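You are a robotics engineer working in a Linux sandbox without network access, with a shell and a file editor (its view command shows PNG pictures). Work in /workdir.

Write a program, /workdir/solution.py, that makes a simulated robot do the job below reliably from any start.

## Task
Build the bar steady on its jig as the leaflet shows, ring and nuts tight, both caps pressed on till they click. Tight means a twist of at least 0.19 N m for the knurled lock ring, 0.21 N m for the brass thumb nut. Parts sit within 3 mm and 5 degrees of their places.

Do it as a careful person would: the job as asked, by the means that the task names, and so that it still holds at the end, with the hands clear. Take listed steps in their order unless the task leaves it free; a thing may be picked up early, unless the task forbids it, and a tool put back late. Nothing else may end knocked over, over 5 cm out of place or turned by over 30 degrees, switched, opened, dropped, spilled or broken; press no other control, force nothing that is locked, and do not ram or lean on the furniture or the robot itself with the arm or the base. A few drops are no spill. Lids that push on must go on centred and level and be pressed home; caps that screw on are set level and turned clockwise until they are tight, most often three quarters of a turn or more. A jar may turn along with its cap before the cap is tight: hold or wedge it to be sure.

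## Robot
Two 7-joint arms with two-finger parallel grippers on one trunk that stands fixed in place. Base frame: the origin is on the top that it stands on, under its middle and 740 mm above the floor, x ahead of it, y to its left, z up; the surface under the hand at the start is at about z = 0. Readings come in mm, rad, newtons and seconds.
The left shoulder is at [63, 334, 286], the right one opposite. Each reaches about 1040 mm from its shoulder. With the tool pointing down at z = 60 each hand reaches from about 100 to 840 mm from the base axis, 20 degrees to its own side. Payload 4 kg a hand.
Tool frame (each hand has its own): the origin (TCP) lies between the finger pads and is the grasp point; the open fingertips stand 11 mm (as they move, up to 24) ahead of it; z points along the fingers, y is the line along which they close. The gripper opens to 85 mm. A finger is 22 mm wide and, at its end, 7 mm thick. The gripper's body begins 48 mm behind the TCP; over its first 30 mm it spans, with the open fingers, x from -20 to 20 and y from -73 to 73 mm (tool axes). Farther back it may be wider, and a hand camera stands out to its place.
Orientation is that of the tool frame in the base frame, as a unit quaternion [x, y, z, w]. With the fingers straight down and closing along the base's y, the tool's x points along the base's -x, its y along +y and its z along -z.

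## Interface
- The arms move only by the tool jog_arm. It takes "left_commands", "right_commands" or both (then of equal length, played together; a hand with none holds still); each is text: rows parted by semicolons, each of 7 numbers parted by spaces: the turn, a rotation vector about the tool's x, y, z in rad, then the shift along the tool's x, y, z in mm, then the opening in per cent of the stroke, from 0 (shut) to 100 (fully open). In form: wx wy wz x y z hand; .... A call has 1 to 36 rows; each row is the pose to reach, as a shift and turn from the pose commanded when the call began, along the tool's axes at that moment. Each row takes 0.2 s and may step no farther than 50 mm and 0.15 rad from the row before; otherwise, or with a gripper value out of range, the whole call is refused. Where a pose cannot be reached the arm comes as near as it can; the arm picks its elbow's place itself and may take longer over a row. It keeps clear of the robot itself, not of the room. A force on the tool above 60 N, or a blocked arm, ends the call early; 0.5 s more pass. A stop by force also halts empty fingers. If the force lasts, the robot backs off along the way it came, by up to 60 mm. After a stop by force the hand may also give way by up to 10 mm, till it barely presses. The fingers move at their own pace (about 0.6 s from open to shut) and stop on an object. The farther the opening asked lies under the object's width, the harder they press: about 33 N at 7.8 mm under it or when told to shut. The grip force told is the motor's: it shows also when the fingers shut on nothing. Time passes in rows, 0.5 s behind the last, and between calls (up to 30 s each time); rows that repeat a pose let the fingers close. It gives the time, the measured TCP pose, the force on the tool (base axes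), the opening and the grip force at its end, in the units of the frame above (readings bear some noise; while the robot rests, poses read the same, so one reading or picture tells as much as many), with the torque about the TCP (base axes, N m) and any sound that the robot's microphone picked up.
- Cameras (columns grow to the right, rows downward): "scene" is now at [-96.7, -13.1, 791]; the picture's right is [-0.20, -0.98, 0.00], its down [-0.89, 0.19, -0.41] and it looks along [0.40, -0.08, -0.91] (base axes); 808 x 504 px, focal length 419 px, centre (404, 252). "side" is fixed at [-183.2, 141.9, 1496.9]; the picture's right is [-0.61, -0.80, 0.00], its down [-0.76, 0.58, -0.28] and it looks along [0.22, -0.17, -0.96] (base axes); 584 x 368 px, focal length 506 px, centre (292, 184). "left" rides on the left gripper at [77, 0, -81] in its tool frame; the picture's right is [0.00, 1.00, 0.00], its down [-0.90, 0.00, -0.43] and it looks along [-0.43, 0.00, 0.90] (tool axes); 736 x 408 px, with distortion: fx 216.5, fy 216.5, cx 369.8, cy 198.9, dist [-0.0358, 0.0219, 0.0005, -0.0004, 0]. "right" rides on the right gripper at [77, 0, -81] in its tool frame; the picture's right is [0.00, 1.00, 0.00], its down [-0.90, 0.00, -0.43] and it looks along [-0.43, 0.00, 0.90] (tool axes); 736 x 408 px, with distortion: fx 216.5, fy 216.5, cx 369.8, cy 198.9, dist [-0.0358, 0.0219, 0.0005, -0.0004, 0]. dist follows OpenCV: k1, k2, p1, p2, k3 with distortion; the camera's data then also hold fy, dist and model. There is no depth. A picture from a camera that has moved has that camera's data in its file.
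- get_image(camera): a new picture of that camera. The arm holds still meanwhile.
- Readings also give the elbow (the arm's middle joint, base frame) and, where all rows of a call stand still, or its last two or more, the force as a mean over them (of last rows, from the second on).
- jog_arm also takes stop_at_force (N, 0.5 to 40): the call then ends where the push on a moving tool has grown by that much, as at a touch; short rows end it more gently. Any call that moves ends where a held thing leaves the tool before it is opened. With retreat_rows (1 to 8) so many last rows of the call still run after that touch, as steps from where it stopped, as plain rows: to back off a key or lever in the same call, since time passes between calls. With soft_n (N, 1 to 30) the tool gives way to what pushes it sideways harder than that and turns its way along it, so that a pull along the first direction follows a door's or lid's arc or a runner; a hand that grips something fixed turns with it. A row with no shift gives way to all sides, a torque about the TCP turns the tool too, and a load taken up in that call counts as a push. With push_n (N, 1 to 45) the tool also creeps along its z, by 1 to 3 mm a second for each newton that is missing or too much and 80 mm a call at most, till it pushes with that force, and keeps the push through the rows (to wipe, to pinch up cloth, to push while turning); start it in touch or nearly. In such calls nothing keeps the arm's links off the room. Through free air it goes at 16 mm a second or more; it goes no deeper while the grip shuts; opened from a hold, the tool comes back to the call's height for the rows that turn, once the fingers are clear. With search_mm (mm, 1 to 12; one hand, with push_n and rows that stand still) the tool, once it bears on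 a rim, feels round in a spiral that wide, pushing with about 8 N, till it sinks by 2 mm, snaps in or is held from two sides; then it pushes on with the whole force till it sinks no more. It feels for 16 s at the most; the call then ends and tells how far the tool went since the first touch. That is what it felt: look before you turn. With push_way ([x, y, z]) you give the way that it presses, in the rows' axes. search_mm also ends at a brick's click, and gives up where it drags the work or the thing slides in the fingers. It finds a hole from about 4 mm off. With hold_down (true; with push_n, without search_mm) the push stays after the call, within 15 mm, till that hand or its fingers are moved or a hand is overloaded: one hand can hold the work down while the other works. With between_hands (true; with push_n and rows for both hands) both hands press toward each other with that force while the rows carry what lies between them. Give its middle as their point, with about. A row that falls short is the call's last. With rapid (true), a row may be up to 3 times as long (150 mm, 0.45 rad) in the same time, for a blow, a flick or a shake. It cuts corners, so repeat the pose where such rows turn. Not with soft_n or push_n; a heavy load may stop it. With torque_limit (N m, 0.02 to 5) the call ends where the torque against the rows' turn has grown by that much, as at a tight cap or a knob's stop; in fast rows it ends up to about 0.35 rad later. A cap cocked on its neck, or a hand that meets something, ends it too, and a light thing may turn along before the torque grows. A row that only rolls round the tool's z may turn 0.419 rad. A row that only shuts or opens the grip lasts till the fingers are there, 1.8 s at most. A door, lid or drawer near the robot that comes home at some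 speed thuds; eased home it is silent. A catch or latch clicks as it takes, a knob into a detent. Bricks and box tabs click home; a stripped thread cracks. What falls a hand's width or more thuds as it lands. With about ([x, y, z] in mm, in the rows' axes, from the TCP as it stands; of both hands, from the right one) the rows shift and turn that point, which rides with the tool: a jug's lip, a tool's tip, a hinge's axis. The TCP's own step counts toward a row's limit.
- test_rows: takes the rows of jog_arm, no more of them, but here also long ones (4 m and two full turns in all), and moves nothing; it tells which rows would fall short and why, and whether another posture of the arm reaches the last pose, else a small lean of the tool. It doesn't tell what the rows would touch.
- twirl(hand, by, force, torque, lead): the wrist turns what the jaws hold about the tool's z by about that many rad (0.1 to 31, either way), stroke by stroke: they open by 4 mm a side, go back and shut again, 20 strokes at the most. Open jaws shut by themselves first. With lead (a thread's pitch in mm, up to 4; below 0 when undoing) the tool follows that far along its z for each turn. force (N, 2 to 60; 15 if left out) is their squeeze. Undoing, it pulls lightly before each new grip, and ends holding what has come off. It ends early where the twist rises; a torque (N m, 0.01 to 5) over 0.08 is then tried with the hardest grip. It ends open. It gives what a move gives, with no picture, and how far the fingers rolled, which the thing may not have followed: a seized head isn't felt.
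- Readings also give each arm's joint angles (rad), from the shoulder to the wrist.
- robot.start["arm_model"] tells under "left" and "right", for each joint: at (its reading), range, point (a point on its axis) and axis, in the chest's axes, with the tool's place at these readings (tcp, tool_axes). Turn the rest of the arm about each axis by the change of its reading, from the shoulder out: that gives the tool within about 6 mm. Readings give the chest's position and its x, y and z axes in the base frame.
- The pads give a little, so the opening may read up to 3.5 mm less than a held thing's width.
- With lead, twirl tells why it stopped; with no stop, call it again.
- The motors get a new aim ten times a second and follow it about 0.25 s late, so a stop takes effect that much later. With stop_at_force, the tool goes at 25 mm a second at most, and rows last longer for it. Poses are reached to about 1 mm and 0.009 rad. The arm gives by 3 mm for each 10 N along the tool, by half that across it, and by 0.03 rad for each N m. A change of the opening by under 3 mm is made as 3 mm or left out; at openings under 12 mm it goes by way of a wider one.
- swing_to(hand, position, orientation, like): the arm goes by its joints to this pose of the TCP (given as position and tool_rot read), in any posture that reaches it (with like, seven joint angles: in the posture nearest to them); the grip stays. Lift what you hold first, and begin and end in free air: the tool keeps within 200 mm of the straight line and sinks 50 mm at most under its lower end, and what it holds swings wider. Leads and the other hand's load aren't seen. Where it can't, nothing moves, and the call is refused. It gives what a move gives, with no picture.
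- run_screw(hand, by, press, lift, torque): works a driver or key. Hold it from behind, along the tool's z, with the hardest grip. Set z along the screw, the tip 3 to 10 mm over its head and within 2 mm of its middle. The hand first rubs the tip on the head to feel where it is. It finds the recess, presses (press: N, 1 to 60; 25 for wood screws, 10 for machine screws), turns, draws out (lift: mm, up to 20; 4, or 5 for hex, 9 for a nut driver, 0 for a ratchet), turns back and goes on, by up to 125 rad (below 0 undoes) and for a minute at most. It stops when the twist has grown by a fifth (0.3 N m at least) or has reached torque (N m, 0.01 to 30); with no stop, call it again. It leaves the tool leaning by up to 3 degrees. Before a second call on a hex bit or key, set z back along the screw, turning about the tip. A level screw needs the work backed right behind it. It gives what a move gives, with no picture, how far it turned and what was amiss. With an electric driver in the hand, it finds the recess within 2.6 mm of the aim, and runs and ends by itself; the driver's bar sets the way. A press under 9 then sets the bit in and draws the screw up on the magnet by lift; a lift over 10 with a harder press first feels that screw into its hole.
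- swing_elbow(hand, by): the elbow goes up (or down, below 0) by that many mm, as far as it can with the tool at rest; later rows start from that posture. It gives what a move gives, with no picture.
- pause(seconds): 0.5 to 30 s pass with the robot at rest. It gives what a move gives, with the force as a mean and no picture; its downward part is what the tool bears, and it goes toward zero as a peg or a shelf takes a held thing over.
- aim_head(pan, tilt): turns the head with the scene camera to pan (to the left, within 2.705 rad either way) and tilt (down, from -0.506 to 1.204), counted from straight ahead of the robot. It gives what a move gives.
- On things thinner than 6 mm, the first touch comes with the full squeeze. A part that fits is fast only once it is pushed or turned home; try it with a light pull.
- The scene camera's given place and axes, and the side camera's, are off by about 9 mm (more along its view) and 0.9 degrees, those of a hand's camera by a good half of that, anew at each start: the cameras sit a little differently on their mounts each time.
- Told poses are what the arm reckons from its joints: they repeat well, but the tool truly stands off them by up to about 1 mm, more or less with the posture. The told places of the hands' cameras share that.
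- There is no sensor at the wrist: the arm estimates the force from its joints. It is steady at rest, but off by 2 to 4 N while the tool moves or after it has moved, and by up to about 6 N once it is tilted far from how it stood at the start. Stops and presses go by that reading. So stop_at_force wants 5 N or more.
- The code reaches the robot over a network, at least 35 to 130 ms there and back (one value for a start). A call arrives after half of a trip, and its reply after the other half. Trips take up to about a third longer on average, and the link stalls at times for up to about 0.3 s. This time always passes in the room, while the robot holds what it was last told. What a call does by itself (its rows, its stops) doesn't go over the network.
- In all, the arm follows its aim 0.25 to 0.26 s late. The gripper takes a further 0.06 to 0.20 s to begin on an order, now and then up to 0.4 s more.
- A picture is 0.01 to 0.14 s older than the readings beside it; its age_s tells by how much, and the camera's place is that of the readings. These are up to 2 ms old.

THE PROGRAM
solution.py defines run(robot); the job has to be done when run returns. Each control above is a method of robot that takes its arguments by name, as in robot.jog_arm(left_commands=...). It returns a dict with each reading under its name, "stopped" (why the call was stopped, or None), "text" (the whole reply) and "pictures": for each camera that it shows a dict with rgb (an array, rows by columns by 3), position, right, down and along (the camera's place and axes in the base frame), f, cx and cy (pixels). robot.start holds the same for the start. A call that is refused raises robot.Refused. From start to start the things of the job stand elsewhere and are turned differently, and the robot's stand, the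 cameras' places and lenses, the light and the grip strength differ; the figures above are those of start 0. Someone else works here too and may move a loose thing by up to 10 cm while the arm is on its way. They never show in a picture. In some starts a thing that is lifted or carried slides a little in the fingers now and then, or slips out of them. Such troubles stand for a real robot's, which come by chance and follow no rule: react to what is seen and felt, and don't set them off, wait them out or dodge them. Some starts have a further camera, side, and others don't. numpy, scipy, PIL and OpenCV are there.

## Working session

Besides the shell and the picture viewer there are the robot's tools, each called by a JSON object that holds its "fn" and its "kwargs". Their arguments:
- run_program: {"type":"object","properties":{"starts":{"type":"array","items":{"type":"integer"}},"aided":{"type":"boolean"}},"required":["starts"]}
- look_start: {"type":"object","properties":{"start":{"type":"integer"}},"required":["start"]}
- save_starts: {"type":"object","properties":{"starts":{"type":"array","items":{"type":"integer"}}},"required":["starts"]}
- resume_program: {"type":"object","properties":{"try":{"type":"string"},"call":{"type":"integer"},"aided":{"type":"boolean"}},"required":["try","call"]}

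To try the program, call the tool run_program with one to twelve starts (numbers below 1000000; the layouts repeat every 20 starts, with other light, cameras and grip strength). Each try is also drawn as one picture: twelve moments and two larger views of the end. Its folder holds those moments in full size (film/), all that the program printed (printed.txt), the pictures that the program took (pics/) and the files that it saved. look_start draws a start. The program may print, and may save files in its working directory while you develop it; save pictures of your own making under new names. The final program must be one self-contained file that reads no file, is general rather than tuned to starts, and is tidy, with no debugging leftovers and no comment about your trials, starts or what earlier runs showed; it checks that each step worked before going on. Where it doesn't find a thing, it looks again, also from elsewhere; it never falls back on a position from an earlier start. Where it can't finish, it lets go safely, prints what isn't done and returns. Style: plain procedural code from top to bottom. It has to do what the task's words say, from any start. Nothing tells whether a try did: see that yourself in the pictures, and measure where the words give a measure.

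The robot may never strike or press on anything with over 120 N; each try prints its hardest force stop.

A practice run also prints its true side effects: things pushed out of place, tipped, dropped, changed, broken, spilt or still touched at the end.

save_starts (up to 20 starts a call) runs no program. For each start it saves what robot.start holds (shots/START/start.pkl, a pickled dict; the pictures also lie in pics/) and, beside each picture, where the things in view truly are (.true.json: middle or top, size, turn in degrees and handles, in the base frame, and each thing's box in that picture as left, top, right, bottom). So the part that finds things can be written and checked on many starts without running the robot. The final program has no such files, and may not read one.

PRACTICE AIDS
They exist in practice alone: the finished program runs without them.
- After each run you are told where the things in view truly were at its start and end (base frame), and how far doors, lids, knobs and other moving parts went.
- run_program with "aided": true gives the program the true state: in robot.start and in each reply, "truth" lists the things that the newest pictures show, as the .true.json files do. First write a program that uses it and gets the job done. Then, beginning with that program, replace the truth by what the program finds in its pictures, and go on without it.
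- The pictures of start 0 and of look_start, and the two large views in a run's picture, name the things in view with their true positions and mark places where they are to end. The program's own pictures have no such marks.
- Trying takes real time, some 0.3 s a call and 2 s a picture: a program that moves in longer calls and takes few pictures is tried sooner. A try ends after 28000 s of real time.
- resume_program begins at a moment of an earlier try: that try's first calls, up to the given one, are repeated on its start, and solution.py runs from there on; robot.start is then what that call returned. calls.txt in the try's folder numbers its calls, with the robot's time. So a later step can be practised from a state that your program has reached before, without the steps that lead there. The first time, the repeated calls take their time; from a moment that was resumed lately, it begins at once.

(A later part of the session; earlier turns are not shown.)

View /workdir/runs/025_start15/pics/000_scene.png

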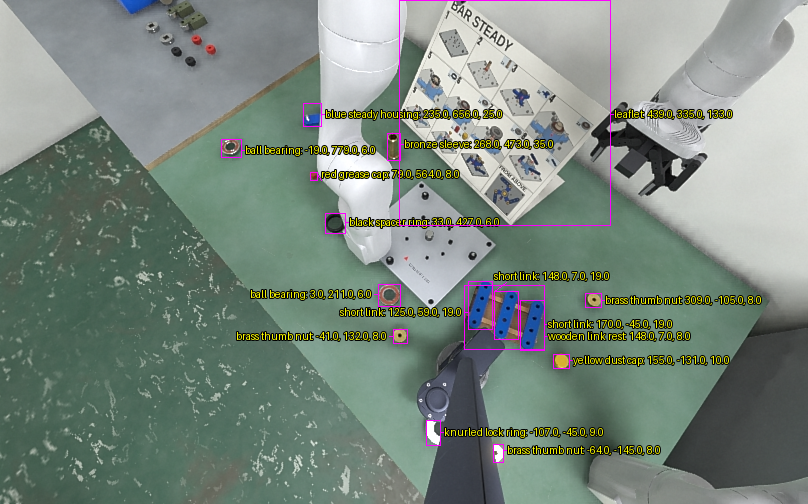

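{"fn": "run_program", "kwargs": {"starts": [40,41,42,43,44,45,46,47,49,52,56,57], "aided": true}}

```text
start 40: the program ran to its end; ended at 860 s after 440 calls; force stops 0; side effects: steady spacer was dropped, not set down; steady bearing was dropped, not set down; steady bearing was dropped, not set down; picture: runs/026_start40/film.png
truly, at the start (base frame, mm): bronze sleeve middle [120.0, 193.0, 35.0], turned 140.0 degrees; blue steady housing middle [389.0, 260.0, 25.0], turned 105.0 degrees; ball bearing middle [118.0, 29.0, 6.0], turned -149.0 degrees; ball bearing middle [29.0, 85.0, 6.0], turned -5.0 degrees; black spacer ring middle [308.0, 93.0, 6.0], turned 25.0 degrees; short link middle [238.0, -361.0, 19.0], turned 14.0 degrees; short link middle [251.0, -416.0, 19.0], turned 14.0 degrees; short link middle [265.0, -471.0, 19.0], turned 14.0 degrees; knurled lock ring middle [125.0, -147.0, 9.0], turned 95.0 degrees; brass thumb nut middle [308.0, -290.0, 8.0], turned -162.0 degrees; brass thumb nut middle [162.0, -251.0, 8.0], turned -123.0 degrees; brass thumb nut middle [466.0, -473.0, 8.0], turned 2.0 degrees; yellow dust cap middle [524.0, -431.0, 10.0], turned 34.0 degrees; red grease cap middle [454.0, -34.0, 8.0], turned -36.0 degrees; leaflet middle [589.0, -91.0, 133.0], turned -88.0 degrees; wooden link rest middle [251.0, -416.0, 8.0], turned 14.0 degrees
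truly, at the end (base frame, mm): bronze sleeve middle [312.0, -105.0, 47.0], turned 147.0 degrees; blue steady housing middle [325.0, -105.0, 37.0], turned -90.0 degrees; ball bearing middle [312.0, -105.0, 50.0], turned -154.0 degrees; ball bearing middle [312.0, -105.0, 26.0], turned -51.0 degrees; black spacer ring middle [312.0, -106.0, 38.0], turned -6.0 degrees; short link middle [238.0, -361.0, 19.0], turned 14.0 degrees; short link middle [251.0, -416.0, 19.0], turned 14.0 degrees; short link middle [265.0, -471.0, 19.0], turned 14.0 degrees; knurled lock ring middle [312.0, -105.0, 70.0], turned -46.0 degrees; brass thumb nut middle [308.0, -290.0, 8.0], turned -162.0 degrees; brass thumb nut middle [162.0, -251.0, 8.0], turned -123.0 degrees; brass thumb nut middle [466.0, -473.0, 8.0], turned 2.0 degrees; yellow dust cap middle [524.0, -431.0, 10.0], turned 34.0 degrees; red grease cap middle [454.0, -34.0, 8.0], turned -36.0 degrees
seed 40 True
drop sleeve 14
dropped; trying again
REFUSED swing_to it found no way there; nothing moved
  ok sleeve 151
the housing does not stay where it is seen; trying again
drop housing 136
dropped; trying again
  ok housing 183
the bearing slipped out of the fingers; trying again
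drop bearing 150
dropped; trying again
the bearing slipped out of the fingers; trying again
  ok bearing 114
drop spacer 125
dropped; trying again
  ok spacer 61
drop bearing 190
dropped; trying again
  ok bearing 118
drop lock ring 11
dropped; trying again
  ok lock ring 134
built 6 t 859.8 calls 439

start 41: the program ran to its end; ended at 1079 s after 529 calls; force stops 0; side effects: none; picture: runs/026_start41/film.png
truly, at the start (base frame, mm): bronze sleeve middle [304.0, -269.0, 35.0], turned 126.0 degrees; blue steady housing middle [339.0, 231.0, 25.0], turned -10.0 degrees; ball bearing middle [179.0, 243.0, 6.0], turned 13.0 degrees; ball bearing middle [80.0, -68.0, 6.0], turned -121.0 degrees; black spacer ring middle [232.0, 87.0, 6.0], turned -48.0 degrees; short link middle [321.0, -340.0, 19.0], turned 4.0 degrees; short link middle [326.0, -397.0, 19.0], turned 4.0 degrees; short link middle [330.0, -453.0, 19.0], turned 4.0 degrees; knurled lock ring middle [169.0, -408.0, 9.0], turned 10.0 degrees; brass thumb nut middle [273.0, -541.0, 8.0], turned 40.0 degrees; yellow dust cap middle [72.0, -203.0, 10.0], turned 179.0 degrees; leaflet middle [532.0, -103.0, 133.0], turned -88.0 degrees; wooden link rest middle [326.0, -397.0, 8.0], turned 4.0 degrees
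truly, at the end (base frame, mm): bronze sleeve middle [262.0, -105.0, 47.0], turned 160.0 degrees; blue steady housing middle [275.0, -105.0, 37.0], turned -90.0 degrees; ball bearing middle [179.0, 243.0, 6.0], turned 13.0 degrees; ball bearing middle [80.0, -68.0, 6.0], turned -121.0 degrees; black spacer ring middle [232.0, 87.0, 6.0], turned -48.0 degrees; short link middle [322.0, -340.0, 19.0], turned 4.0 degrees; short link middle [192.0, -65.0, 26.0], turned 30.0 degrees; short link middle [332.0, -65.0, 26.0], turned 90.0 degrees; knurled lock ring middle [169.0, -408.0, 9.0], turned 10.0 degrees; brass thumb nut middle [227.0, -45.0, 43.0], turned 10.0 degrees; brass thumb nut middle [98.0, -429.0, 8.0], turned 85.0 degrees; brass thumb nut middle [332.0, -105.0, 43.0], turned 40.0 degrees; yellow dust cap middle [262.0, -105.0, 84.0], turned 134.0 degrees; red grease cap middle [212.0, -105.0, 38.0], turned -52.0 degrees
seed 41 True
  ok sleeve 36
  ok housing 42
drop link 11
dropped; trying again
the link slipped out of the fingers; trying again
  ok link 117
drop link 168
dropped; trying again
  ok link 51
drop nut 22
dropped; trying again
the fingers did not close on the middle of the nut; trying again
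  ok nut 185
drop nut 50
dropped; trying again
  ok nut 92
drop red cap 142
dropped; trying again
the fingers did not close on the middle of the red cap; trying again
REFUSED swing_to it found no way there; nothing moved
  ok red cap 243
drop yellow cap 12
dropped; trying again
  ok yellow cap 208
built 8 t 1078.6 calls 528

start 42: the program ran to its end; ended at 1164 s after 587 calls; force stops 0; side effects: none; picture: runs/026_start42/film.png
truly, at the start (base frame, mm): bronze sleeve middle [239.0, 100.0, 35.0], turned -1.0 degrees; blue steady housing middle [476.0, 214.0, 25.0], turned -163.0 degrees; ball bearing middle [397.0, 60.0, 6.0], turned 144.0 degrees; ball bearing middle [272.0, 368.0, 6.0], turned 152.0 degrees; black spacer ring middle [151.0, 192.0, 6.0], turned -30.0 degrees; short link middle [338.0, -297.0, 19.0], turned -1.0 degrees; short link middle [337.0, -354.0, 19.0], turned -1.0 degrees; short link middle [335.0, -411.0, 19.0], turned -1.0 degrees; knurled lock ring middle [95.0, -72.0, 9.0], turned 179.0 degrees; brass thumb nut middle [395.0, -583.0, 8.0], turned 83.0 degrees; brass thumb nut middle [428.0, -271.0, 8.0], turned 127.0 degrees; brass thumb nut middle [95.0, -509.0, 8.0], turned 161.0 degrees; yellow dust cap middle [212.0, -398.0, 10.0], turned -17.0 degrees; red grease cap middle [138.0, 10.0, 8.0], turned -175.0 degrees; leaflet middle [577.0, -168.0, 133.0], turned -90.0 degrees; wooden link rest middle [337.0, -354.0, 8.0], turned -1.0 degrees
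truly, at the end (base frame, mm): bronze sleeve middle [312.0, -105.0, 47.0], turned -150.0 degrees; blue steady housing middle [325.0, -105.0, 37.0], turned -90.0 degrees; ball bearing middle [312.0, -105.0, 26.0], turned 22.0 degrees; ball bearing middle [312.0, -105.0, 50.0], turned -137.0 degrees; black spacer ring middle [312.0, -105.0, 38.0], turned 85.0 degrees; short link middle [338.0, -297.0, 19.0], turned -1.0 degrees; short link middle [337.0, -354.0, 19.0], turned -1.0 degrees; short link middle [335.0, -411.0, 19.0], turned -1.0 degrees; knurled lock ring middle [312.0, -105.0, 70.0], turned 178.0 degrees; brass thumb nut middle [395.0, -583.0, 8.0], turned 83.0 degrees; brass thumb nut middle [428.0, -271.0, 8.0], turned 127.0 degrees; brass thumb nut middle [95.0, -509.0, 8.0], turned 161.0 degrees; yellow dust cap middle [212.0, -398.0, 10.0], turned -17.0 degrees; red grease cap middle [138.0, 10.0, 8.0], turned -175.0 degrees
seed 42 True
drop sleeve 9
dropped; trying again
  ok sleeve 201
drop housing 167
dropped; trying again
  ok housing 131
drop bearing 3
dropped; trying again
the right arm was stopped on its way: stopped (right hand): the held thing left the tool; the commanded pose is now the measured one; trying again
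the bearing slipped out of the fingers; trying again
the bearing slipped out of the fingers; trying again
  ok bearing 171
drop spacer 106
dropped; trying again
  ok spacer 78
drop bearing 15
dropped; trying again
the bearing slipped out of the fingers; trying again
  ok bearing 283
drop lock ring 133
dropped; trying again
the lock ring slipped out of the fingers; trying again
  ok lock ring 202
built 6 t 1164.1 calls 587

start 43: the program ran to its end; ended at 1153 s after 559 calls; force stops 0; side effects: none; picture: runs/026_start43/film.png
truly, at the start (base frame, mm): bronze sleeve middle [456.0, -173.0, 35.0], turned 154.0 degrees; blue steady housing middle [396.0, 239.0, 25.0], turned -102.0 degrees; ball bearing middle [285.0, 71.0, 6.0], turned -47.0 degrees; ball bearing middle [195.0, 166.0, 6.0], turned -16.0 degrees; black spacer ring middle [187.0, 366.0, 6.0], turned 76.0 degrees; short link middle [331.0, -310.0, 19.0], turned 0.0 degrees; short link middle [331.0, -367.0, 19.0], turned 0.0 degrees; short link middle [330.0, -424.0, 19.0], turned 0.0 degrees; knurled lock ring middle [110.0, -159.0, 9.0], turned -102.0 degrees; brass thumb nut middle [436.0, -232.0, 8.0], turned -9.0 degrees; brass thumb nut middle [128.0, -541.0, 8.0], turned -143.0 degrees; brass thumb nut middle [435.0, -562.0, 8.0], turned -89.0 degrees; yellow dust cap middle [148.0, -243.0, 10.0], turned 0.0 degrees; red grease cap middle [314.0, -261.0, 8.0], turned 76.0 degrees; leaflet middle [603.0, -170.0, 133.0], turned -90.0 degrees; wooden link rest middle [331.0, -367.0, 8.0], turned 0.0 degrees
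truly, at the end (base frame, mm): bronze sleeve middle [312.0, -105.0, 47.0], turned 143.0 degrees; blue steady housing middle [325.0, -106.0, 37.0], turned -90.0 degrees; ball bearing middle [285.0, 71.0, 6.0], turned -47.0 degrees; ball bearing middle [195.0, 166.0, 6.0], turned -16.0 degrees; black spacer ring middle [187.0, 366.0, 6.0], turned 76.0 degrees; short link middle [331.0, -310.0, 19.0], turned 0.0 degrees; short link middle [383.0, -64.0, 26.0], turned 90.0 degrees; short link middle [242.0, -64.0, 26.0], turned 29.0 degrees; knurled lock ring middle [110.0, -159.0, 9.0], turned -102.0 degrees; brass thumb nut middle [277.0, -45.0, 43.0], turned 15.0 degrees; brass thumb nut middle [128.0, -541.0, 8.0], turned -143.0 degrees; brass thumb nut middle [382.0, -105.0, 43.0], turned -152.0 degrees; yellow dust cap middle [312.0, -105.0, 84.0], turned -134.0 degrees; red grease cap middle [262.0, -106.0, 38.0], turned -29.0 degrees
seed 43 True
  ok sleeve 38
  ok housing 45
drop link 1
dropped; trying again
the link had to be drawn out of a nook; trying again
  ok link 160
drop link 91
dropped; trying again
  ok link 64
drop nut 52
dropped; trying again
  ok nut 154
drop nut 190
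dropped; trying again
the nut had to be drawn out of a nook; trying again
  ok nut 251
drop red cap 10
dropped; trying again
  ok red cap 177
drop yellow cap 93
dropped; trying again
  ok yellow cap 166
built 8 t 1153.0 calls 559

start 44: the program ran to its end; ended at 904 s after 473 calls; force stops 0; side effects: none; picture: runs/026_start44/film.png
truly, at the start (base frame, mm): bronze sleeve middle [190.0, 191.0, 35.0], turned 139.0 degrees; blue steady housing middle [324.0, 160.0, 25.0], turned -111.0 degrees; ball bearing middle [117.0, 35.0, 6.0], turned 141.0 degrees; ball bearing middle [27.0, 223.0, 6.0], turned 97.0 degrees; black spacer ring middle [108.0, 219.0, 6.0], turned 120.0 degrees; short link middle [317.0, -379.0, 19.0], turned 11.0 degrees; short link middle [328.0, -435.0, 19.0], turned 11.0 degrees; short link middle [339.0, -491.0, 19.0], turned 11.0 degrees; knurled lock ring middle [196.0, -380.0, 9.0], turned -157.0 degrees; brass thumb nut middle [41.0, -222.0, 8.0], turned -30.0 degrees; brass thumb nut middle [87.0, -424.0, 8.0], turned 10.0 degrees; brass thumb nut middle [389.0, -303.0, 8.0], turned 114.0 degrees; yellow dust cap middle [194.0, -599.0, 10.0], turned -104.0 degrees; red grease cap middle [240.0, 34.0, 8.0], turned 8.0 degrees; leaflet middle [557.0, -139.0, 133.0], turned -90.0 degrees; wooden link rest middle [328.0, -435.0, 8.0], turned 11.0 degrees
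truly, at the end (base frame, mm): bronze sleeve middle [262.0, -155.0, 47.0], turned 75.0 degrees; blue steady housing middle [275.0, -155.0, 37.0], turned -90.0 degrees; ball bearing middle [262.0, -155.0, 50.0], turned 122.0 degrees; ball bearing middle [262.0, -156.0, 26.0], turned 32.0 degrees; black spacer ring middle [262.0, -156.0, 38.0], turned 45.0 degrees; short link middle [317.0, -379.0, 19.0], turned 11.0 degrees; short link middle [328.0, -435.0, 19.0], turned 11.0 degrees; short link middle [339.0, -491.0, 19.0], turned 11.0 degrees; knurled lock ring middle [262.0, -155.0, 70.0], turned -157.0 degrees; brass thumb nut middle [41.0, -222.0, 8.0], turned -30.0 degrees; brass thumb nut middle [87.0, -424.0, 8.0], turned 10.0 degrees; brass thumb nut middle [389.0, -303.0, 8.0], turned 114.0 degrees; yellow dust cap middle [194.0, -599.0, 10.0], turned -104.0 degrees; red grease cap middle [211.0, -17.0, 8.0], turned 2.0 degrees
seed 44 True
drop sleeve 169
dropped; trying again
  ok sleeve 67
drop housing 173
dropped; trying again
  ok housing 95
the fingers did not close on the middle of the bearing; trying again
drop bearing 37
dropped; trying again
  ok bearing 183
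drop spacer 54
dropped; trying again
  ok spacer 111
drop bearing 175
dropped; trying again
  ok bearing 126
drop lock ring 77
dropped; trying again
the lock ring slipped out of the fingers; trying again
  ok lock ring 223
built 6 t 903.9 calls 473

start 45: the program ran to its end; ended at 1644 s after 773 calls; force stops 0; side effects: none; picture: runs/026_start45/film.png
truly, at the start (base frame, mm): bronze sleeve middle [433.0, -192.0, 35.0], turned 130.0 degrees; blue steady housing middle [500.0, 137.0, 25.0], turned -33.0 degrees; ball bearing middle [122.0, -168.0, 6.0], turned 127.0 degrees; ball bearing middle [301.0, 4.0, 6.0], turned 110.0 degrees; black spacer ring middle [83.0, 144.0, 6.0], turned 140.0 degrees; short link middle [328.0, -428.0, 19.0], turned -19.0 degrees; short link middle [309.0, -482.0, 19.0], turned -19.0 degrees; short link middle [290.0, -536.0, 19.0], turned -19.0 degrees; knurled lock ring middle [171.0, -494.0, 9.0], turned -59.0 degrees; brass thumb nut middle [150.0, -316.0, 8.0], turned -148.0 degrees; brass thumb nut middle [217.0, -664.0, 8.0], turned 68.0 degrees; brass thumb nut middle [164.0, -394.0, 8.0], turned -46.0 degrees; yellow dust cap middle [422.0, -578.0, 10.0], turned -173.0 degrees; red grease cap middle [416.0, -426.0, 8.0], turned -148.0 degrees; leaflet middle [583.0, -261.0, 133.0], turned -86.0 degrees; wooden link rest middle [309.0, -482.0, 8.0], turned -19.0 degrees
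truly, at the end (base frame, mm): bronze sleeve middle [312.0, -205.0, 47.0], turned 120.0 degrees; blue steady housing middle [325.0, -205.0, 37.0], turned -90.0 degrees; ball bearing middle [122.0, -168.0, 6.0], turned 127.0 degrees; ball bearing middle [301.0, 4.0, 6.0], turned 110.0 degrees; black spacer ring middle [83.0, 144.0, 6.0], turned 140.0 degrees; short link middle [243.0, -164.0, 26.0], turned 30.0 degrees; short link middle [354.0, -228.0, 33.0], turned 102.0 degrees; short link middle [290.0, -536.0, 19.0], turned -19.0 degrees; knurled lock ring middle [171.0, -494.0, 9.0], turned -59.0 degrees; brass thumb nut middle [150.0, -316.0, 8.0], turned -148.0 degrees; brass thumb nut middle [277.0, -144.0, 43.0], turned -18.0 degrees; brass thumb nut middle [382.0, -205.0, 43.0], turned 164.0 degrees; yellow dust cap middle [312.0, -205.0, 84.0], turned -158.0 degrees; red grease cap middle [262.0, -205.0, 38.0], turned -48.0 degrees
seed 45 True
  ok sleeve 37
  ok housing 28
drop link 13
dropped; trying again
the fingers did not close on the middle of the link; trying again
the fingers did not close on the middle of the link; trying again
the fingers did not close on the middle of the link; trying again
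the fingers did not close on the middle of the link; trying again
the fingers did not close on the middle of the link; trying again
the fingers did not close on the middle of the link; trying again
the fingers did not close on the middle of the link; trying again
  FAILED link the fingers did not close on the middle of the link
drop link 19
dropped; trying again
  ok link 126
drop nut 167
dropped; trying again
the nut had to be drawn out of a nook; trying again
  ok nut 197
drop nut 77
dropped; trying again
  ok nut 295
drop red cap 78
dropped; trying again
  ok red cap 291
drop yellow cap 5
dropped; trying again
  ok yellow cap 179
built 8 t 1643.8 calls 773

start 46: the program ran to its end; ended at 942 s after 485 calls; force stops 0; side effects: none; picture: runs/026_start46/film.png
truly, at the start (base frame, mm): bronze sleeve middle [423.0, 79.0, 35.0], turned -40.0 degrees; blue steady housing middle [445.0, 233.0, 25.0], turned 103.0 degrees; ball bearing middle [118.0, -45.0, 6.0], turned -109.0 degrees; ball bearing middle [105.0, 116.0, 6.0], turned 112.0 degrees; black spacer ring middle [311.0, 340.0, 6.0], turned -5.0 degrees; short link middle [308.0, -289.0, 19.0], turned 14.0 degrees; short link middle [322.0, -344.0, 19.0], turned 14.0 degrees; short link middle [336.0, -399.0, 19.0], turned 14.0 degrees; knurled lock ring middle [438.0, -515.0, 9.0], turned -56.0 degrees; brass thumb nut middle [158.0, -130.0, 8.0], turned 41.0 degrees; brass thumb nut middle [106.0, -403.0, 8.0], turned 173.0 degrees; brass thumb nut middle [439.0, -311.0, 8.0], turned 99.0 degrees; yellow dust cap middle [456.0, -410.0, 10.0], turned 164.0 degrees; red grease cap middle [220.0, 184.0, 8.0], turned -78.0 degrees; leaflet middle [600.0, -94.0, 133.0],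 turned -86.0 degrees; wooden link rest middle [322.0, -344.0, 8.0], turned 14.0 degrees
truly, at the end (base frame, mm): bronze sleeve middle [312.0, -105.0, 47.0], turned 38.0 degrees; blue steady housing middle [325.0, -105.0, 37.0], turned -90.0 degrees; ball bearing middle [312.0, -105.0, 50.0], turned 30.0 degrees; ball bearing middle [312.0, -105.0, 26.0], turned 126.0 degrees; black spacer ring middle [312.0, -105.0, 38.0], turned -47.0 degrees; short link middle [306.0, -289.0, 19.0], turned 15.0 degrees; short link middle [323.0, -334.0, 19.0], turned 13.0 degrees; short link middle [336.0, -399.0, 19.0], turned 14.0 degrees; knurled lock ring middle [312.0, -105.0, 70.0], turned 127.0 degrees; brass thumb nut middle [158.0, -130.0, 8.0], turned 41.0 degrees; brass thumb nut middle [106.0, -403.0, 8.0], turned 173.0 degrees; brass thumb nut middle [439.0, -311.0, 8.0], turned 99.0 degrees; yellow dust cap middle [456.0, -410.0, 10.0], turned 164.0 degrees; red grease cap middle [220.0, 184.0, 8.0], turned -78.0 degrees
seed 46 True
the left arm was stopped on its way: stopped (left hand): the held thing left the tool; the commanded pose is now the measured one; trying again
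  ok sleeve 218
drop housing 14
dropped; trying again
  ok housing 141
drop bearing 12
dropped; trying again
  ok bearing 131
drop spacer 176
dropped; trying again
  ok spacer 85
drop bearing 38
dropped; trying again
  ok bearing 99
drop lock ring 149
dropped; trying again
  ok lock ring 168
built 6 t 942.3 calls 485

start 47: the program ran to its end; ended at 1265 s after 616 calls; force stops 0; side effects: none; picture: runs/026_start47/film.png
truly, at the start (base frame, mm): bronze sleeve middle [98.0, -243.0, 35.0], turned 74.0 degrees; blue steady housing middle [374.0, 225.0, 25.0], turned -147.0 degrees; ball bearing middle [101.0, -129.0, 6.0], turned 72.0 degrees; ball bearing middle [144.0, 128.0, 6.0], turned 4.0 degrees; black spacer ring middle [168.0, 369.0, 6.0], turned -10.0 degrees; short link middle [388.0, -317.0, 19.0], turned -15.0 degrees; short link middle [374.0, -372.0, 19.0], turned -15.0 degrees; short link middle [359.0, -428.0, 19.0], turned -15.0 degrees; knurled lock ring middle [197.0, -553.0, 9.0], turned -178.0 degrees; brass thumb nut middle [234.0, -332.0, 8.0], turned 111.0 degrees; brass thumb nut middle [262.0, -275.0, 8.0], turned 95.0 degrees; brass thumb nut middle [178.0, -350.0, 8.0], turned -82.0 degrees; yellow dust cap middle [354.0, -499.0, 10.0], turned -48.0 degrees; red grease cap middle [249.0, 62.0, 8.0], turned -86.0 degrees; leaflet middle [615.0, -31.0, 133.0], turned -92.0 degrees; wooden link rest middle [374.0, -372.0, 8.0], turned -15.0 degrees
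truly, at the end (base frame, mm): bronze sleeve middle [312.0, -105.0, 47.0], turned 22.0 degrees; blue steady housing middle [325.0, -105.0, 37.0], turned -90.0 degrees; ball bearing middle [101.0, -129.0, 6.0], turned 72.0 degrees; ball bearing middle [144.0, 128.0, 6.0], turned 4.0 degrees; black spacer ring middle [168.0, 369.0, 6.0], turned -10.0 degrees; short link middle [243.0, -65.0, 26.0], turned 30.0 degrees; short link middle [333.0, -244.0, 4.0], turned -4.0 degrees; short link middle [382.0, -64.0, 26.0], turned 90.0 degrees; knurled lock ring middle [197.0, -553.0, 9.0], turned -178.0 degrees; brass thumb nut middle [239.0, -102.0, 20.0], turned -29.0 degrees; brass thumb nut middle [382.0, -105.0, 43.0], turned 18.0 degrees; brass thumb nut middle [178.0, -350.0, 8.0], turned -82.0 degrees; yellow dust cap middle [312.0, -105.0, 84.0], turned -62.0 degrees; red grease cap middle [262.0, -105.0, 38.0], turned -125.0 degrees
seed 47 True
  ok sleeve 77
  ok housing 44
drop link 5
dropped; trying again
the fingers did not close on the middle of the link; trying again
  ok link 144
drop link 146
dropped; trying again
  ok link 47
drop nut 97
dropped; trying again
  ok nut 144
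drop nut 1
dropped; trying again
the nut had to be drawn out of a nook; trying again
the fingers did not close on the middle of the nut; trying again
the fingers did not close on the middle of the nut; trying again
the fingers did not close on the middle of the nut; trying again
the fingers did not close on the middle of the nut; trying again
the fingers did not close on the middle of the nut; trying again
  FAILED nut the fingers did not close on the middle of the nut
drop red cap 156
dropped; trying again
  ok red cap 119
drop yellow cap 72
dropped; trying again
  ok yellow cap 242
built 8 t 1265.3 calls 616

start 49: the program ran to its end; ended at 3030 s after 1275 calls; force stops 0; side effects: none; picture: runs/026_start49/film.png
truly, at the start (base frame, mm): bronze sleeve middle [69.0, -188.0, 35.0], turned -10.0 degrees; blue steady housing middle [355.0, 186.0, 25.0], turned 8.0 degrees; ball bearing middle [283.0, 21.0, 6.0], turned 96.0 degrees; ball bearing middle [202.0, 72.0, 6.0], turned 52.0 degrees; black spacer ring middle [202.0, -13.0, 6.0], turned 57.0 degrees; short link middle [368.0, -435.0, 19.0], turned -8.0 degrees; short link middle [360.0, -491.0, 19.0], turned -8.0 degrees; short link middle [352.0, -548.0, 19.0], turned -8.0 degrees; knurled lock ring middle [177.0, -707.0, 9.0], turned -69.0 degrees; brass thumb nut middle [321.0, -365.0, 8.0], turned -83.0 degrees; brass thumb nut middle [94.0, -479.0, 8.0], turned 123.0 degrees; brass thumb nut middle [303.0, -696.0, 8.0], turned -41.0 degrees; yellow dust cap middle [188.0, -469.0, 10.0], turned -127.0 degrees; red grease cap middle [436.0, -254.0, 8.0], turned 179.0 degrees; leaflet middle [590.0, -192.0, 133.0], turned -100.0 degrees; wooden link rest middle [360.0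, -491.0, 8.0], turned -8.0 degrees
truly, at the end (base frame, mm): bronze sleeve middle [312.0, -205.0, 47.0], turned 22.0 degrees; blue steady housing middle [325.0, -205.0, 37.0], turned -90.0 degrees; ball bearing middle [283.0, 21.0, 6.0], turned 96.0 degrees; ball bearing middle [202.0, 72.0, 6.0], turned 52.0 degrees; black spacer ring middle [202.0, -13.0, 6.0], turned 57.0 degrees; short link middle [359.0, -217.0, 26.0], turned 99.0 degrees; short link middle [242.0, -165.0, 26.0], turned 31.0 degrees; short link middle [313.0, -61.0, 4.0], turned 5.0 degrees; knurled lock ring middle [177.0, -707.0, 9.0], turned -69.0 degrees; brass thumb nut middle [449.0, -192.0, 8.0], turned 88.0 degrees; brass thumb nut middle [276.0, -144.0, 44.0], turned 157.0 degrees; brass thumb nut middle [100.0, -152.0, 8.0], turned 130.0 degrees; yellow dust cap middle [734.0, -496.0, 13.0], turned -65.0 degrees; red grease cap middle [262.0, -205.0, 38.0], turned -169.0 degrees
seed 49 True
  ok sleeve 38
  ok housing 27
drop link 11
dropped; trying again
the fingers did not close on the middle of the link; trying again
the fingers did not close on the middle of the link; trying again
the fingers did not close on the middle of the link; trying again
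the fingers did not close on the middle of the link; trying again
the fingers did not close on the middle of the link; trying again
the fingers did not close on the middle of the link; trying again
the fingers did not close on the middle of the link; trying again
  FAILED link the fingers did not close on the middle of the link
drop link 78
dropped; trying again
  ok link 157
drop nut 104
dropped; trying again
  ok nut 94
drop nut 86
dropped; trying again
  ok nut 286
drop red cap 69
dropped; trying again
  ok red cap 126
drop yellow cap 124
dropped; trying again
the yellow cap is not where it was seen; trying again
the fingers did not close on the middle of the yellow cap; trying again
the fingers did not close on the middle of the yellow cap; trying again
neither hand can take the yellow cap where it lies; trying again
the fingers did not close on the middle of the yellow cap; trying again
  FAILED yellow cap neither hand can take the yellow cap where it lies
built 8 t 3030.3 calls 1275

start 52: the program ran to its end; ended at 1020 s after 503 calls; force stops 0; side effects: none; picture: runs/026_start52/film.png
truly, at the start (base frame, mm): bronze sleeve middle [248.0, 297.0, 35.0], turned -163.0 degrees; blue steady housing middle [367.0, 270.0, 25.0], turned -100.0 degrees; ball bearing middle [359.0, 426.0, 6.0], turned 59.0 degrees; ball bearing middle [213.0, 141.0, 6.0], turned -64.0 degrees; black spacer ring middle [53.0, 193.0, 6.0], turned -151.0 degrees; short link middle [348.0, -305.0, 19.0], turned -28.0 degrees; short link middle [322.0, -356.0, 19.0], turned -28.0 degrees; short link middle [295.0, -406.0, 19.0], turned -28.0 degrees; knurled lock ring middle [68.0, -235.0, 9.0], turned 16.0 degrees; brass thumb nut middle [115.0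, -555.0, 8.0], turned 116.0 degrees; brass thumb nut middle [356.0, -476.0, 8.0], turned 78.0 degrees; brass thumb nut middle [415.0, -515.0, 8.0], turned -92.0 degrees; yellow dust cap middle [442.0, -292.0, 10.0], turned -44.0 degrees; red grease cap middle [138.0, -57.0, 8.0], turned 47.0 degrees; leaflet middle [598.0, -184.0, 133.0], turned -85.0 degrees; rusty tack plate middle [450.0, -980.0, 225.0], turned 0.0 degrees
truly, at the end (base frame, mm): bronze sleeve middle [312.0, -105.0, 47.0], turned 44.0 degrees; blue steady housing middle [325.0, -105.0, 37.0], turned -90.0 degrees; ball bearing middle [312.0, -105.0, 50.0], turned -25.0 degrees; ball bearing middle [312.0, -105.0, 26.0], turned -90.0 degrees; black spacer ring middle [312.0, -104.0, 38.0], turned -119.0 degrees; short link middle [348.0, -305.0, 19.0], turned -28.0 degrees; short link middle [322.0, -356.0, 19.0], turned -28.0 degrees; short link middle [295.0, -406.0, 19.0], turned -28.0 degrees; knurled lock ring middle [312.0, -105.0, 70.0], turned 174.0 degrees; brass thumb nut middle [115.0, -555.0, 8.0], turned 116.0 degrees; brass thumb nut middle [356.0, -476.0, 8.0], turned 78.0 degrees; brass thumb nut middle [415.0, -515.0, 8.0], turned -92.0 degrees; yellow dust cap middle [442.0, -292.0, 10.0], turned -44.0 degrees; red grease cap middle [138.0, -57.0, 8.0], turned 47.0 degrees
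seed 52 True
drop sleeve 54
dropped; trying again
the fingers did not close on the middle of the sleeve; trying again
REFUSED swing_to it found no way there; nothing moved
  ok sleeve 217
drop housing 176
dropped; trying again
  ok housing 162
drop bearing 69
dropped; trying again
  ok bearing 141
drop spacer 4
dropped; trying again
  ok spacer 104
drop bearing 57
dropped; trying again
  ok bearing 135
drop lock ring 118
dropped; trying again
REFUSED swing_to it found no way there; nothing moved
  ok lock ring 163
built 6 t 1020.4 calls 501

start 56: the program ran to its end; ended at 821 s after 423 calls; force stops 0; side effects: none; picture: runs/026_start56/film.png
truly, at the start (base frame, mm): bronze sleeve middle [141.0, -193.0, 35.0], turned -174.0 degrees; blue steady housing middle [485.0, 265.0, 25.0], turned 17.0 degrees; ball bearing middle [329.0, 339.0, 6.0], turned 120.0 degrees; ball bearing middle [235.0, 290.0, 6.0], turned -7.0 degrees; black spacer ring middle [307.0, 95.0, 6.0], turned -154.0 degrees; short link middle [283.0, -280.0, 19.0], turned 3.0 degrees; short link middle [286.0, -336.0, 19.0], turned 3.0 degrees; short link middle [289.0, -393.0, 19.0], turned 3.0 degrees; knurled lock ring middle [131.0, 43.0, 9.0], turned 42.0 degrees; brass thumb nut middle [404.0, -311.0, 8.0], turned 58.0 degrees; brass thumb nut middle [181.0, -308.0, 8.0], turned -105.0 degrees; brass thumb nut middle [187.0, -427.0, 8.0], turned -61.0 degrees; yellow dust cap middle [375.0, -561.0, 10.0], turned 172.0 degrees; red grease cap middle [32.0, 169.0, 8.0], turned -41.0 degrees; leaflet middle [588.0, -117.0, 133.0], turned -89.0 degrees; rusty tack plate middle [450.0, -980.0, 225.0], turned 0.0 degrees
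truly, at the end (base frame, mm): bronze sleeve middle [312.0, -105.0, 47.0], turned -124.0 degrees; blue steady housing middle [325.0, -105.0, 37.0], turned -90.0 degrees; ball bearing middle [312.0, -105.0, 50.0], turned 21.0 degrees; ball bearing middle [312.0, -105.0, 26.0], turned 3.0 degrees; black spacer ring middle [312.0, -106.0, 38.0], turned 128.0 degrees; short link middle [283.0, -280.0, 19.0], turned 3.0 degrees; short link middle [286.0, -336.0, 19.0], turned 3.0 degrees; short link middle [289.0, -393.0, 19.0], turned 3.0 degrees; knurled lock ring middle [312.0, -105.0, 70.0], turned 125.0 degrees; brass thumb nut middle [404.0, -311.0, 8.0], turned 58.0 degrees; brass thumb nut middle [181.0, -308.0, 8.0], turned -105.0 degrees; brass thumb nut middle [187.0, -427.0, 8.0], turned -61.0 degrees; yellow dust cap middle [375.0, -561.0, 10.0], turned 172.0 degrees; red grease cap middle [32.0, 169.0, 8.0], turned -41.0 degrees
seed 56 True
drop sleeve 179
dropped; trying again
  ok sleeve 82
drop housing 23
dropped; trying again
  ok housing 140
drop bearing 10
dropped; trying again
  ok bearing 116
drop spacer 7
dropped; trying again
  ok spacer 83
drop bearing 50
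dropped; trying again
  ok bearing 134
drop lock ring 8
dropped; trying again
  ok lock ring 163
built 6 t 820.6 calls 423

start 57: the program ran to its end; ended at 1214 s after 613 calls; force stops 0; side effects: none; picture: runs/026_start57/film.png
truly, at the start (base frame, mm): bronze sleeve middle [248.0, 282.0, 35.0], turned 149.0 degrees; blue steady housing middle [382.0, 225.0, 25.0], turned 2.0 degrees; ball bearing middle [460.0, 27.0, 6.0], turned 97.0 degrees; ball bearing middle [148.0, 147.0, 6.0], turned -11.0 degrees; black spacer ring middle [242.0, 196.0, 6.0], turned 66.0 degrees; short link middle [370.0, -283.0, 19.0], turned 1.0 degrees; short link middle [371.0, -340.0, 19.0], turned 1.0 degrees; short link middle [372.0, -397.0, 19.0], turned 1.0 degrees; knurled lock ring middle [311.0, 46.0, 9.0], turned 159.0 degrees; brass thumb nut middle [385.0, -477.0, 8.0], turned -22.0 degrees; brass thumb nut middle [269.0, -414.0, 8.0], turned -19.0 degrees; brass thumb nut middle [188.0, -495.0, 8.0], turned -4.0 degrees; yellow dust cap middle [287.0, -517.0, 10.0], turned 105.0 degrees; red grease cap middle [161.0, 28.0, 8.0], turned -146.0 degrees; leaflet middle [623.0, -88.0, 133.0], turned -90.0 degrees; wooden link rest middle [371.0, -340.0, 8.0], turned 1.0 degrees
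truly, at the end (base frame, mm): bronze sleeve middle [312.0, -105.0, 47.0], turned 110.0 degrees; blue steady housing middle [325.0, -105.0, 37.0], turned -90.0 degrees; ball bearing middle [460.0, 27.0, 6.0], turned 97.0 degrees; ball bearing middle [148.0, 147.0, 6.0], turned -11.0 degrees; black spacer ring middle [242.0, 196.0, 6.0], turned 66.0 degrees; short link middle [382.0, -64.0, 26.0], turned 89.0 degrees; short link middle [241.0, -65.0, 26.0], turned 30.0 degrees; short link middle [372.0, -397.0, 19.0], turned 1.0 degrees; knurled lock ring middle [311.0, 46.0, 9.0], turned 159.0 degrees; brass thumb nut middle [382.0, -105.0, 43.0], turned -67.0 degrees; brass thumb nut middle [277.0, -44.0, 43.0], turned 164.0 degrees; brass thumb nut middle [188.0, -495.0, 8.0], turned -4.0 degrees; yellow dust cap middle [312.0, -105.0, 84.0], turned -20.0 degrees; red grease cap middle [262.0, -105.0, 38.0], turned -99.0 degrees
seed 57 True
  ok sleeve 40
  ok housing 41
drop link 63
dropped; trying again
the link slipped out of the fingers; trying again
  ok link 134
drop link 12
dropped; trying again
the link had to be drawn out of a nook; trying again
the link had to be drawn out of a nook; trying again
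  ok link 171
drop nut 43
dropped; trying again
  ok nut 139
drop nut 67
dropped; trying again
the nut had to be drawn out of a nook; trying again
the nut slipped out of the fingers; trying again
  ok nut 303
drop red cap 192
dropped; trying again
  ok red cap 75
drop yellow cap 138
dropped; trying again
REFUSED swing_to it found no way there; nothing moved
  ok yellow cap 210
built 8 t 1214.3 calls 612
```

```bash
cd /workdir; cat dev/sm.sh dev/t_zoom.py; dev/sm.sh 026_start45 | head -70
```

```text
#!/bin/bash
# sm.sh RUN [from-pattern]: compact story
awk '/^[0-9]+ /{n=$1} /get_image/{match($0,/ p[0-9][0-9][0-9]/); p=substr($0,RSTART+1,4)} /^>> (do_step|pick_up|set_down|look_for|put_on|reach_for)|^!! do_step|^## (DROP|examine|top|tamp)/{print n,p,$0}' runs/$1/log.txt | sed 's/  */ /g; s/\[ /[/g' | awk -v pat="${2:-.}" '$0~pat{on=1} on' | cut -c1-170
# t_zoom.py RUN name n n n : crops round the true place of a thing
exec(open('dev/lib.py').read())
ims=[]
for a in sys.argv[2:]:
    if ':' in a: run,a=a.split(':')
    d=loadp('runs/%s/p%03d.pkl'%(run,int(a))); v=restore(d)
    ts=[t for t in d['truth'] if sys.argv[1] in t['name']]
    if not ts: continue
    t=min(ts,key=lambda t:np.linalg.norm(np.array(t['centre'])-v.place))
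    c=project(v,np.array(t['centre'],float)); R=int(os.environ.get('R',36))
    im=crop(d['pic']['rgb'],c,R,int(240/(2*R))+1); cv2.putText(im,'%s %s t%s y%s'%(run[-2:],a,t['tilt'],t['yaw']),(2,12),0,0.45,(255,255,255)); ims.append(im)
mont(ims,'tmp/a.png',cols=int(os.environ.get('C',6)))
29 p015 >> do_step sleeve 
29 p015 >> look_for sleeve 
35 p018 >> pick_up sleeve left h310 t0 c0.0 s
47 p020 >> put_on sleeve left h300 t0 c0.0 s
56 p022 >> do_step housing 
56 p022 >> pick_up housing left h356 t0 c0.1 s
67 p024 >> put_on housing left h300 t0 c1.6 s
79 p026 >> do_step link 
79 p026 >> pick_up link right h341 t0 c1.6 s
95 p028 ## DROP link at=[66.69 26.75 70.25] far=13.58
95 p028 !! do_step: dropped
95 p028 >> do_step link 
105 p032 ## examine link near=[340.26 -252.85 20. ] pose=[353.26 -232.85 30.64 -86.81] lean=6.53 merit=0.5
105 p032 >> pick_up link left h-87 t0 c4.2 s
118 p032 !! do_step: the fingers did not close on the middle of the link
118 p032 >> do_step link 
126 p036 ## examine link near=[349.22 -247.43 20. ] pose=[356.8 -225.32 26.37 -83.04] lean=11.86 merit=0.42
126 p036 >> pick_up link right h97 t0 c5.5 s
139 p036 !! do_step: the fingers did not close on the middle of the link
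139 p036 >> do_step link 
149 p040 ## examine link near=[350.87 -247.9 20. ] pose=[358.01 -224.54 25.03 94. ] lean=0.0 merit=0.48
149 p040 >> pick_up link right h274 t0 c5.0 s
158 p040 !! do_step: the fingers did not close on the middle of the link
158 p040 >> do_step link 
168 p044 ## examine link near=[350.54 -249.06 20. ] pose=[356.14 -222.33 30.74 -80.63] lean=8.82 merit=0.47
168 p044 >> pick_up link left h99 t0 c6.2 s
181 p044 !! do_step: the fingers did not close on the middle of the link
181 p044 >> do_step link 
189 p048 ## examine link near=[353.06 -246.55 20. ] pose=[357.2 -235.78 31.97 -77.66] lean=16.77 merit=0.42
189 p048 >> pick_up link right h-78 t-42 c8.1 s
203 p048 !! do_step: the fingers did not close on the middle of the link
203 p048 >> do_step link 
213 p052 ## examine link near=[351.79 -249.36 20. ] pose=[357.3 -234.03 28.35 -78.82] lean=10.38 merit=0.48
213 p052 >> pick_up link right h101 t15 c13.1 s
222 p052 !! do_step: the fingers did not close on the middle of the link
222 p052 >> do_step link 
232 p056 ## examine link near=[352.21 -248.93 20. ] pose=[356.39 -230.13 29.77 -76.08] lean=12.72 merit=0.49
232 p056 >> pick_up link right h-76 t-42 c17.1 s
242 p056 !! do_step: the fingers did not close on the middle of the link
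242 p056 >> do_step link 
252 p060 ## examine link near=[353.01 -248.32 20. ] pose=[355.75 -230.79 30.72 -75.15] lean=13.84 merit=0.49
252 p060 >> pick_up link right h105 t45 c17.7 s
262 p060 !! do_step: the fingers did not close on the middle of the link
262 p060 >> do_step link 
262 p060 >> pick_up link right h340 t0 c0.5 s
272 p062 >> set_down 
280 p062 >> pick_up link left h240 t0 c0.7 s
298 p064 ## DROP link at=[-66.53 60.63 71.14] far=19.67
298 p064 !! do_step: dropped
298 p064 >> do_step link 
306 p068 ## examine link near=[250.47 -115.11 18.97] pose=[250.72 -115.04 12. 31.06] lean=0.0 merit=0.89
306 p068 >> pick_up link left h211 t0 c5.2 s
314 p068 >> set_down 
320 p068 >> pick_up link left h240 t0 c0.0 s
330 p070 >> put_on link left h210 t0 c2.4 s
339 p072 >> do_step nut 
339 p072 >> pick_up nut right h303 t0 c0.0 s
356 p074 ## DROP nut at=[12.23 -157.03 60.04] far=167.31
356 p074 !! do_step: dropped
356 p074 >> do_step nut 
365 p078 ## examine nut near=[335.94 -345.26 8. ] pose=[322.37 -345.34 13.82 -8.57] lean=89.94 merit=0.71
372 p078 !! do_step: the nut had to be drawn out of a nook
372 p078 >> do_step nut 
380 p082 ## examine nut near=[165.86 -392.73 10.5 ] pose=[164.35 -393.51 0. -160.62] lean=0.0 merit=0.75
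380 p082 >> pick_up nut left h34 t-15 c2.9 s
392 p083 >> set_down 
404 p086 ## examine nut near=[196.02 15.45 11.06] pose=[196.48 15.04 0. -126.94] lean=0.0 merit=0.8
404 p086 >> pick_up nut right h68 t0 c0.0 s
415 p087 ## top nut width=28.0
420 p088 >> put_on nut right h60 t0 c1.9 s165
```

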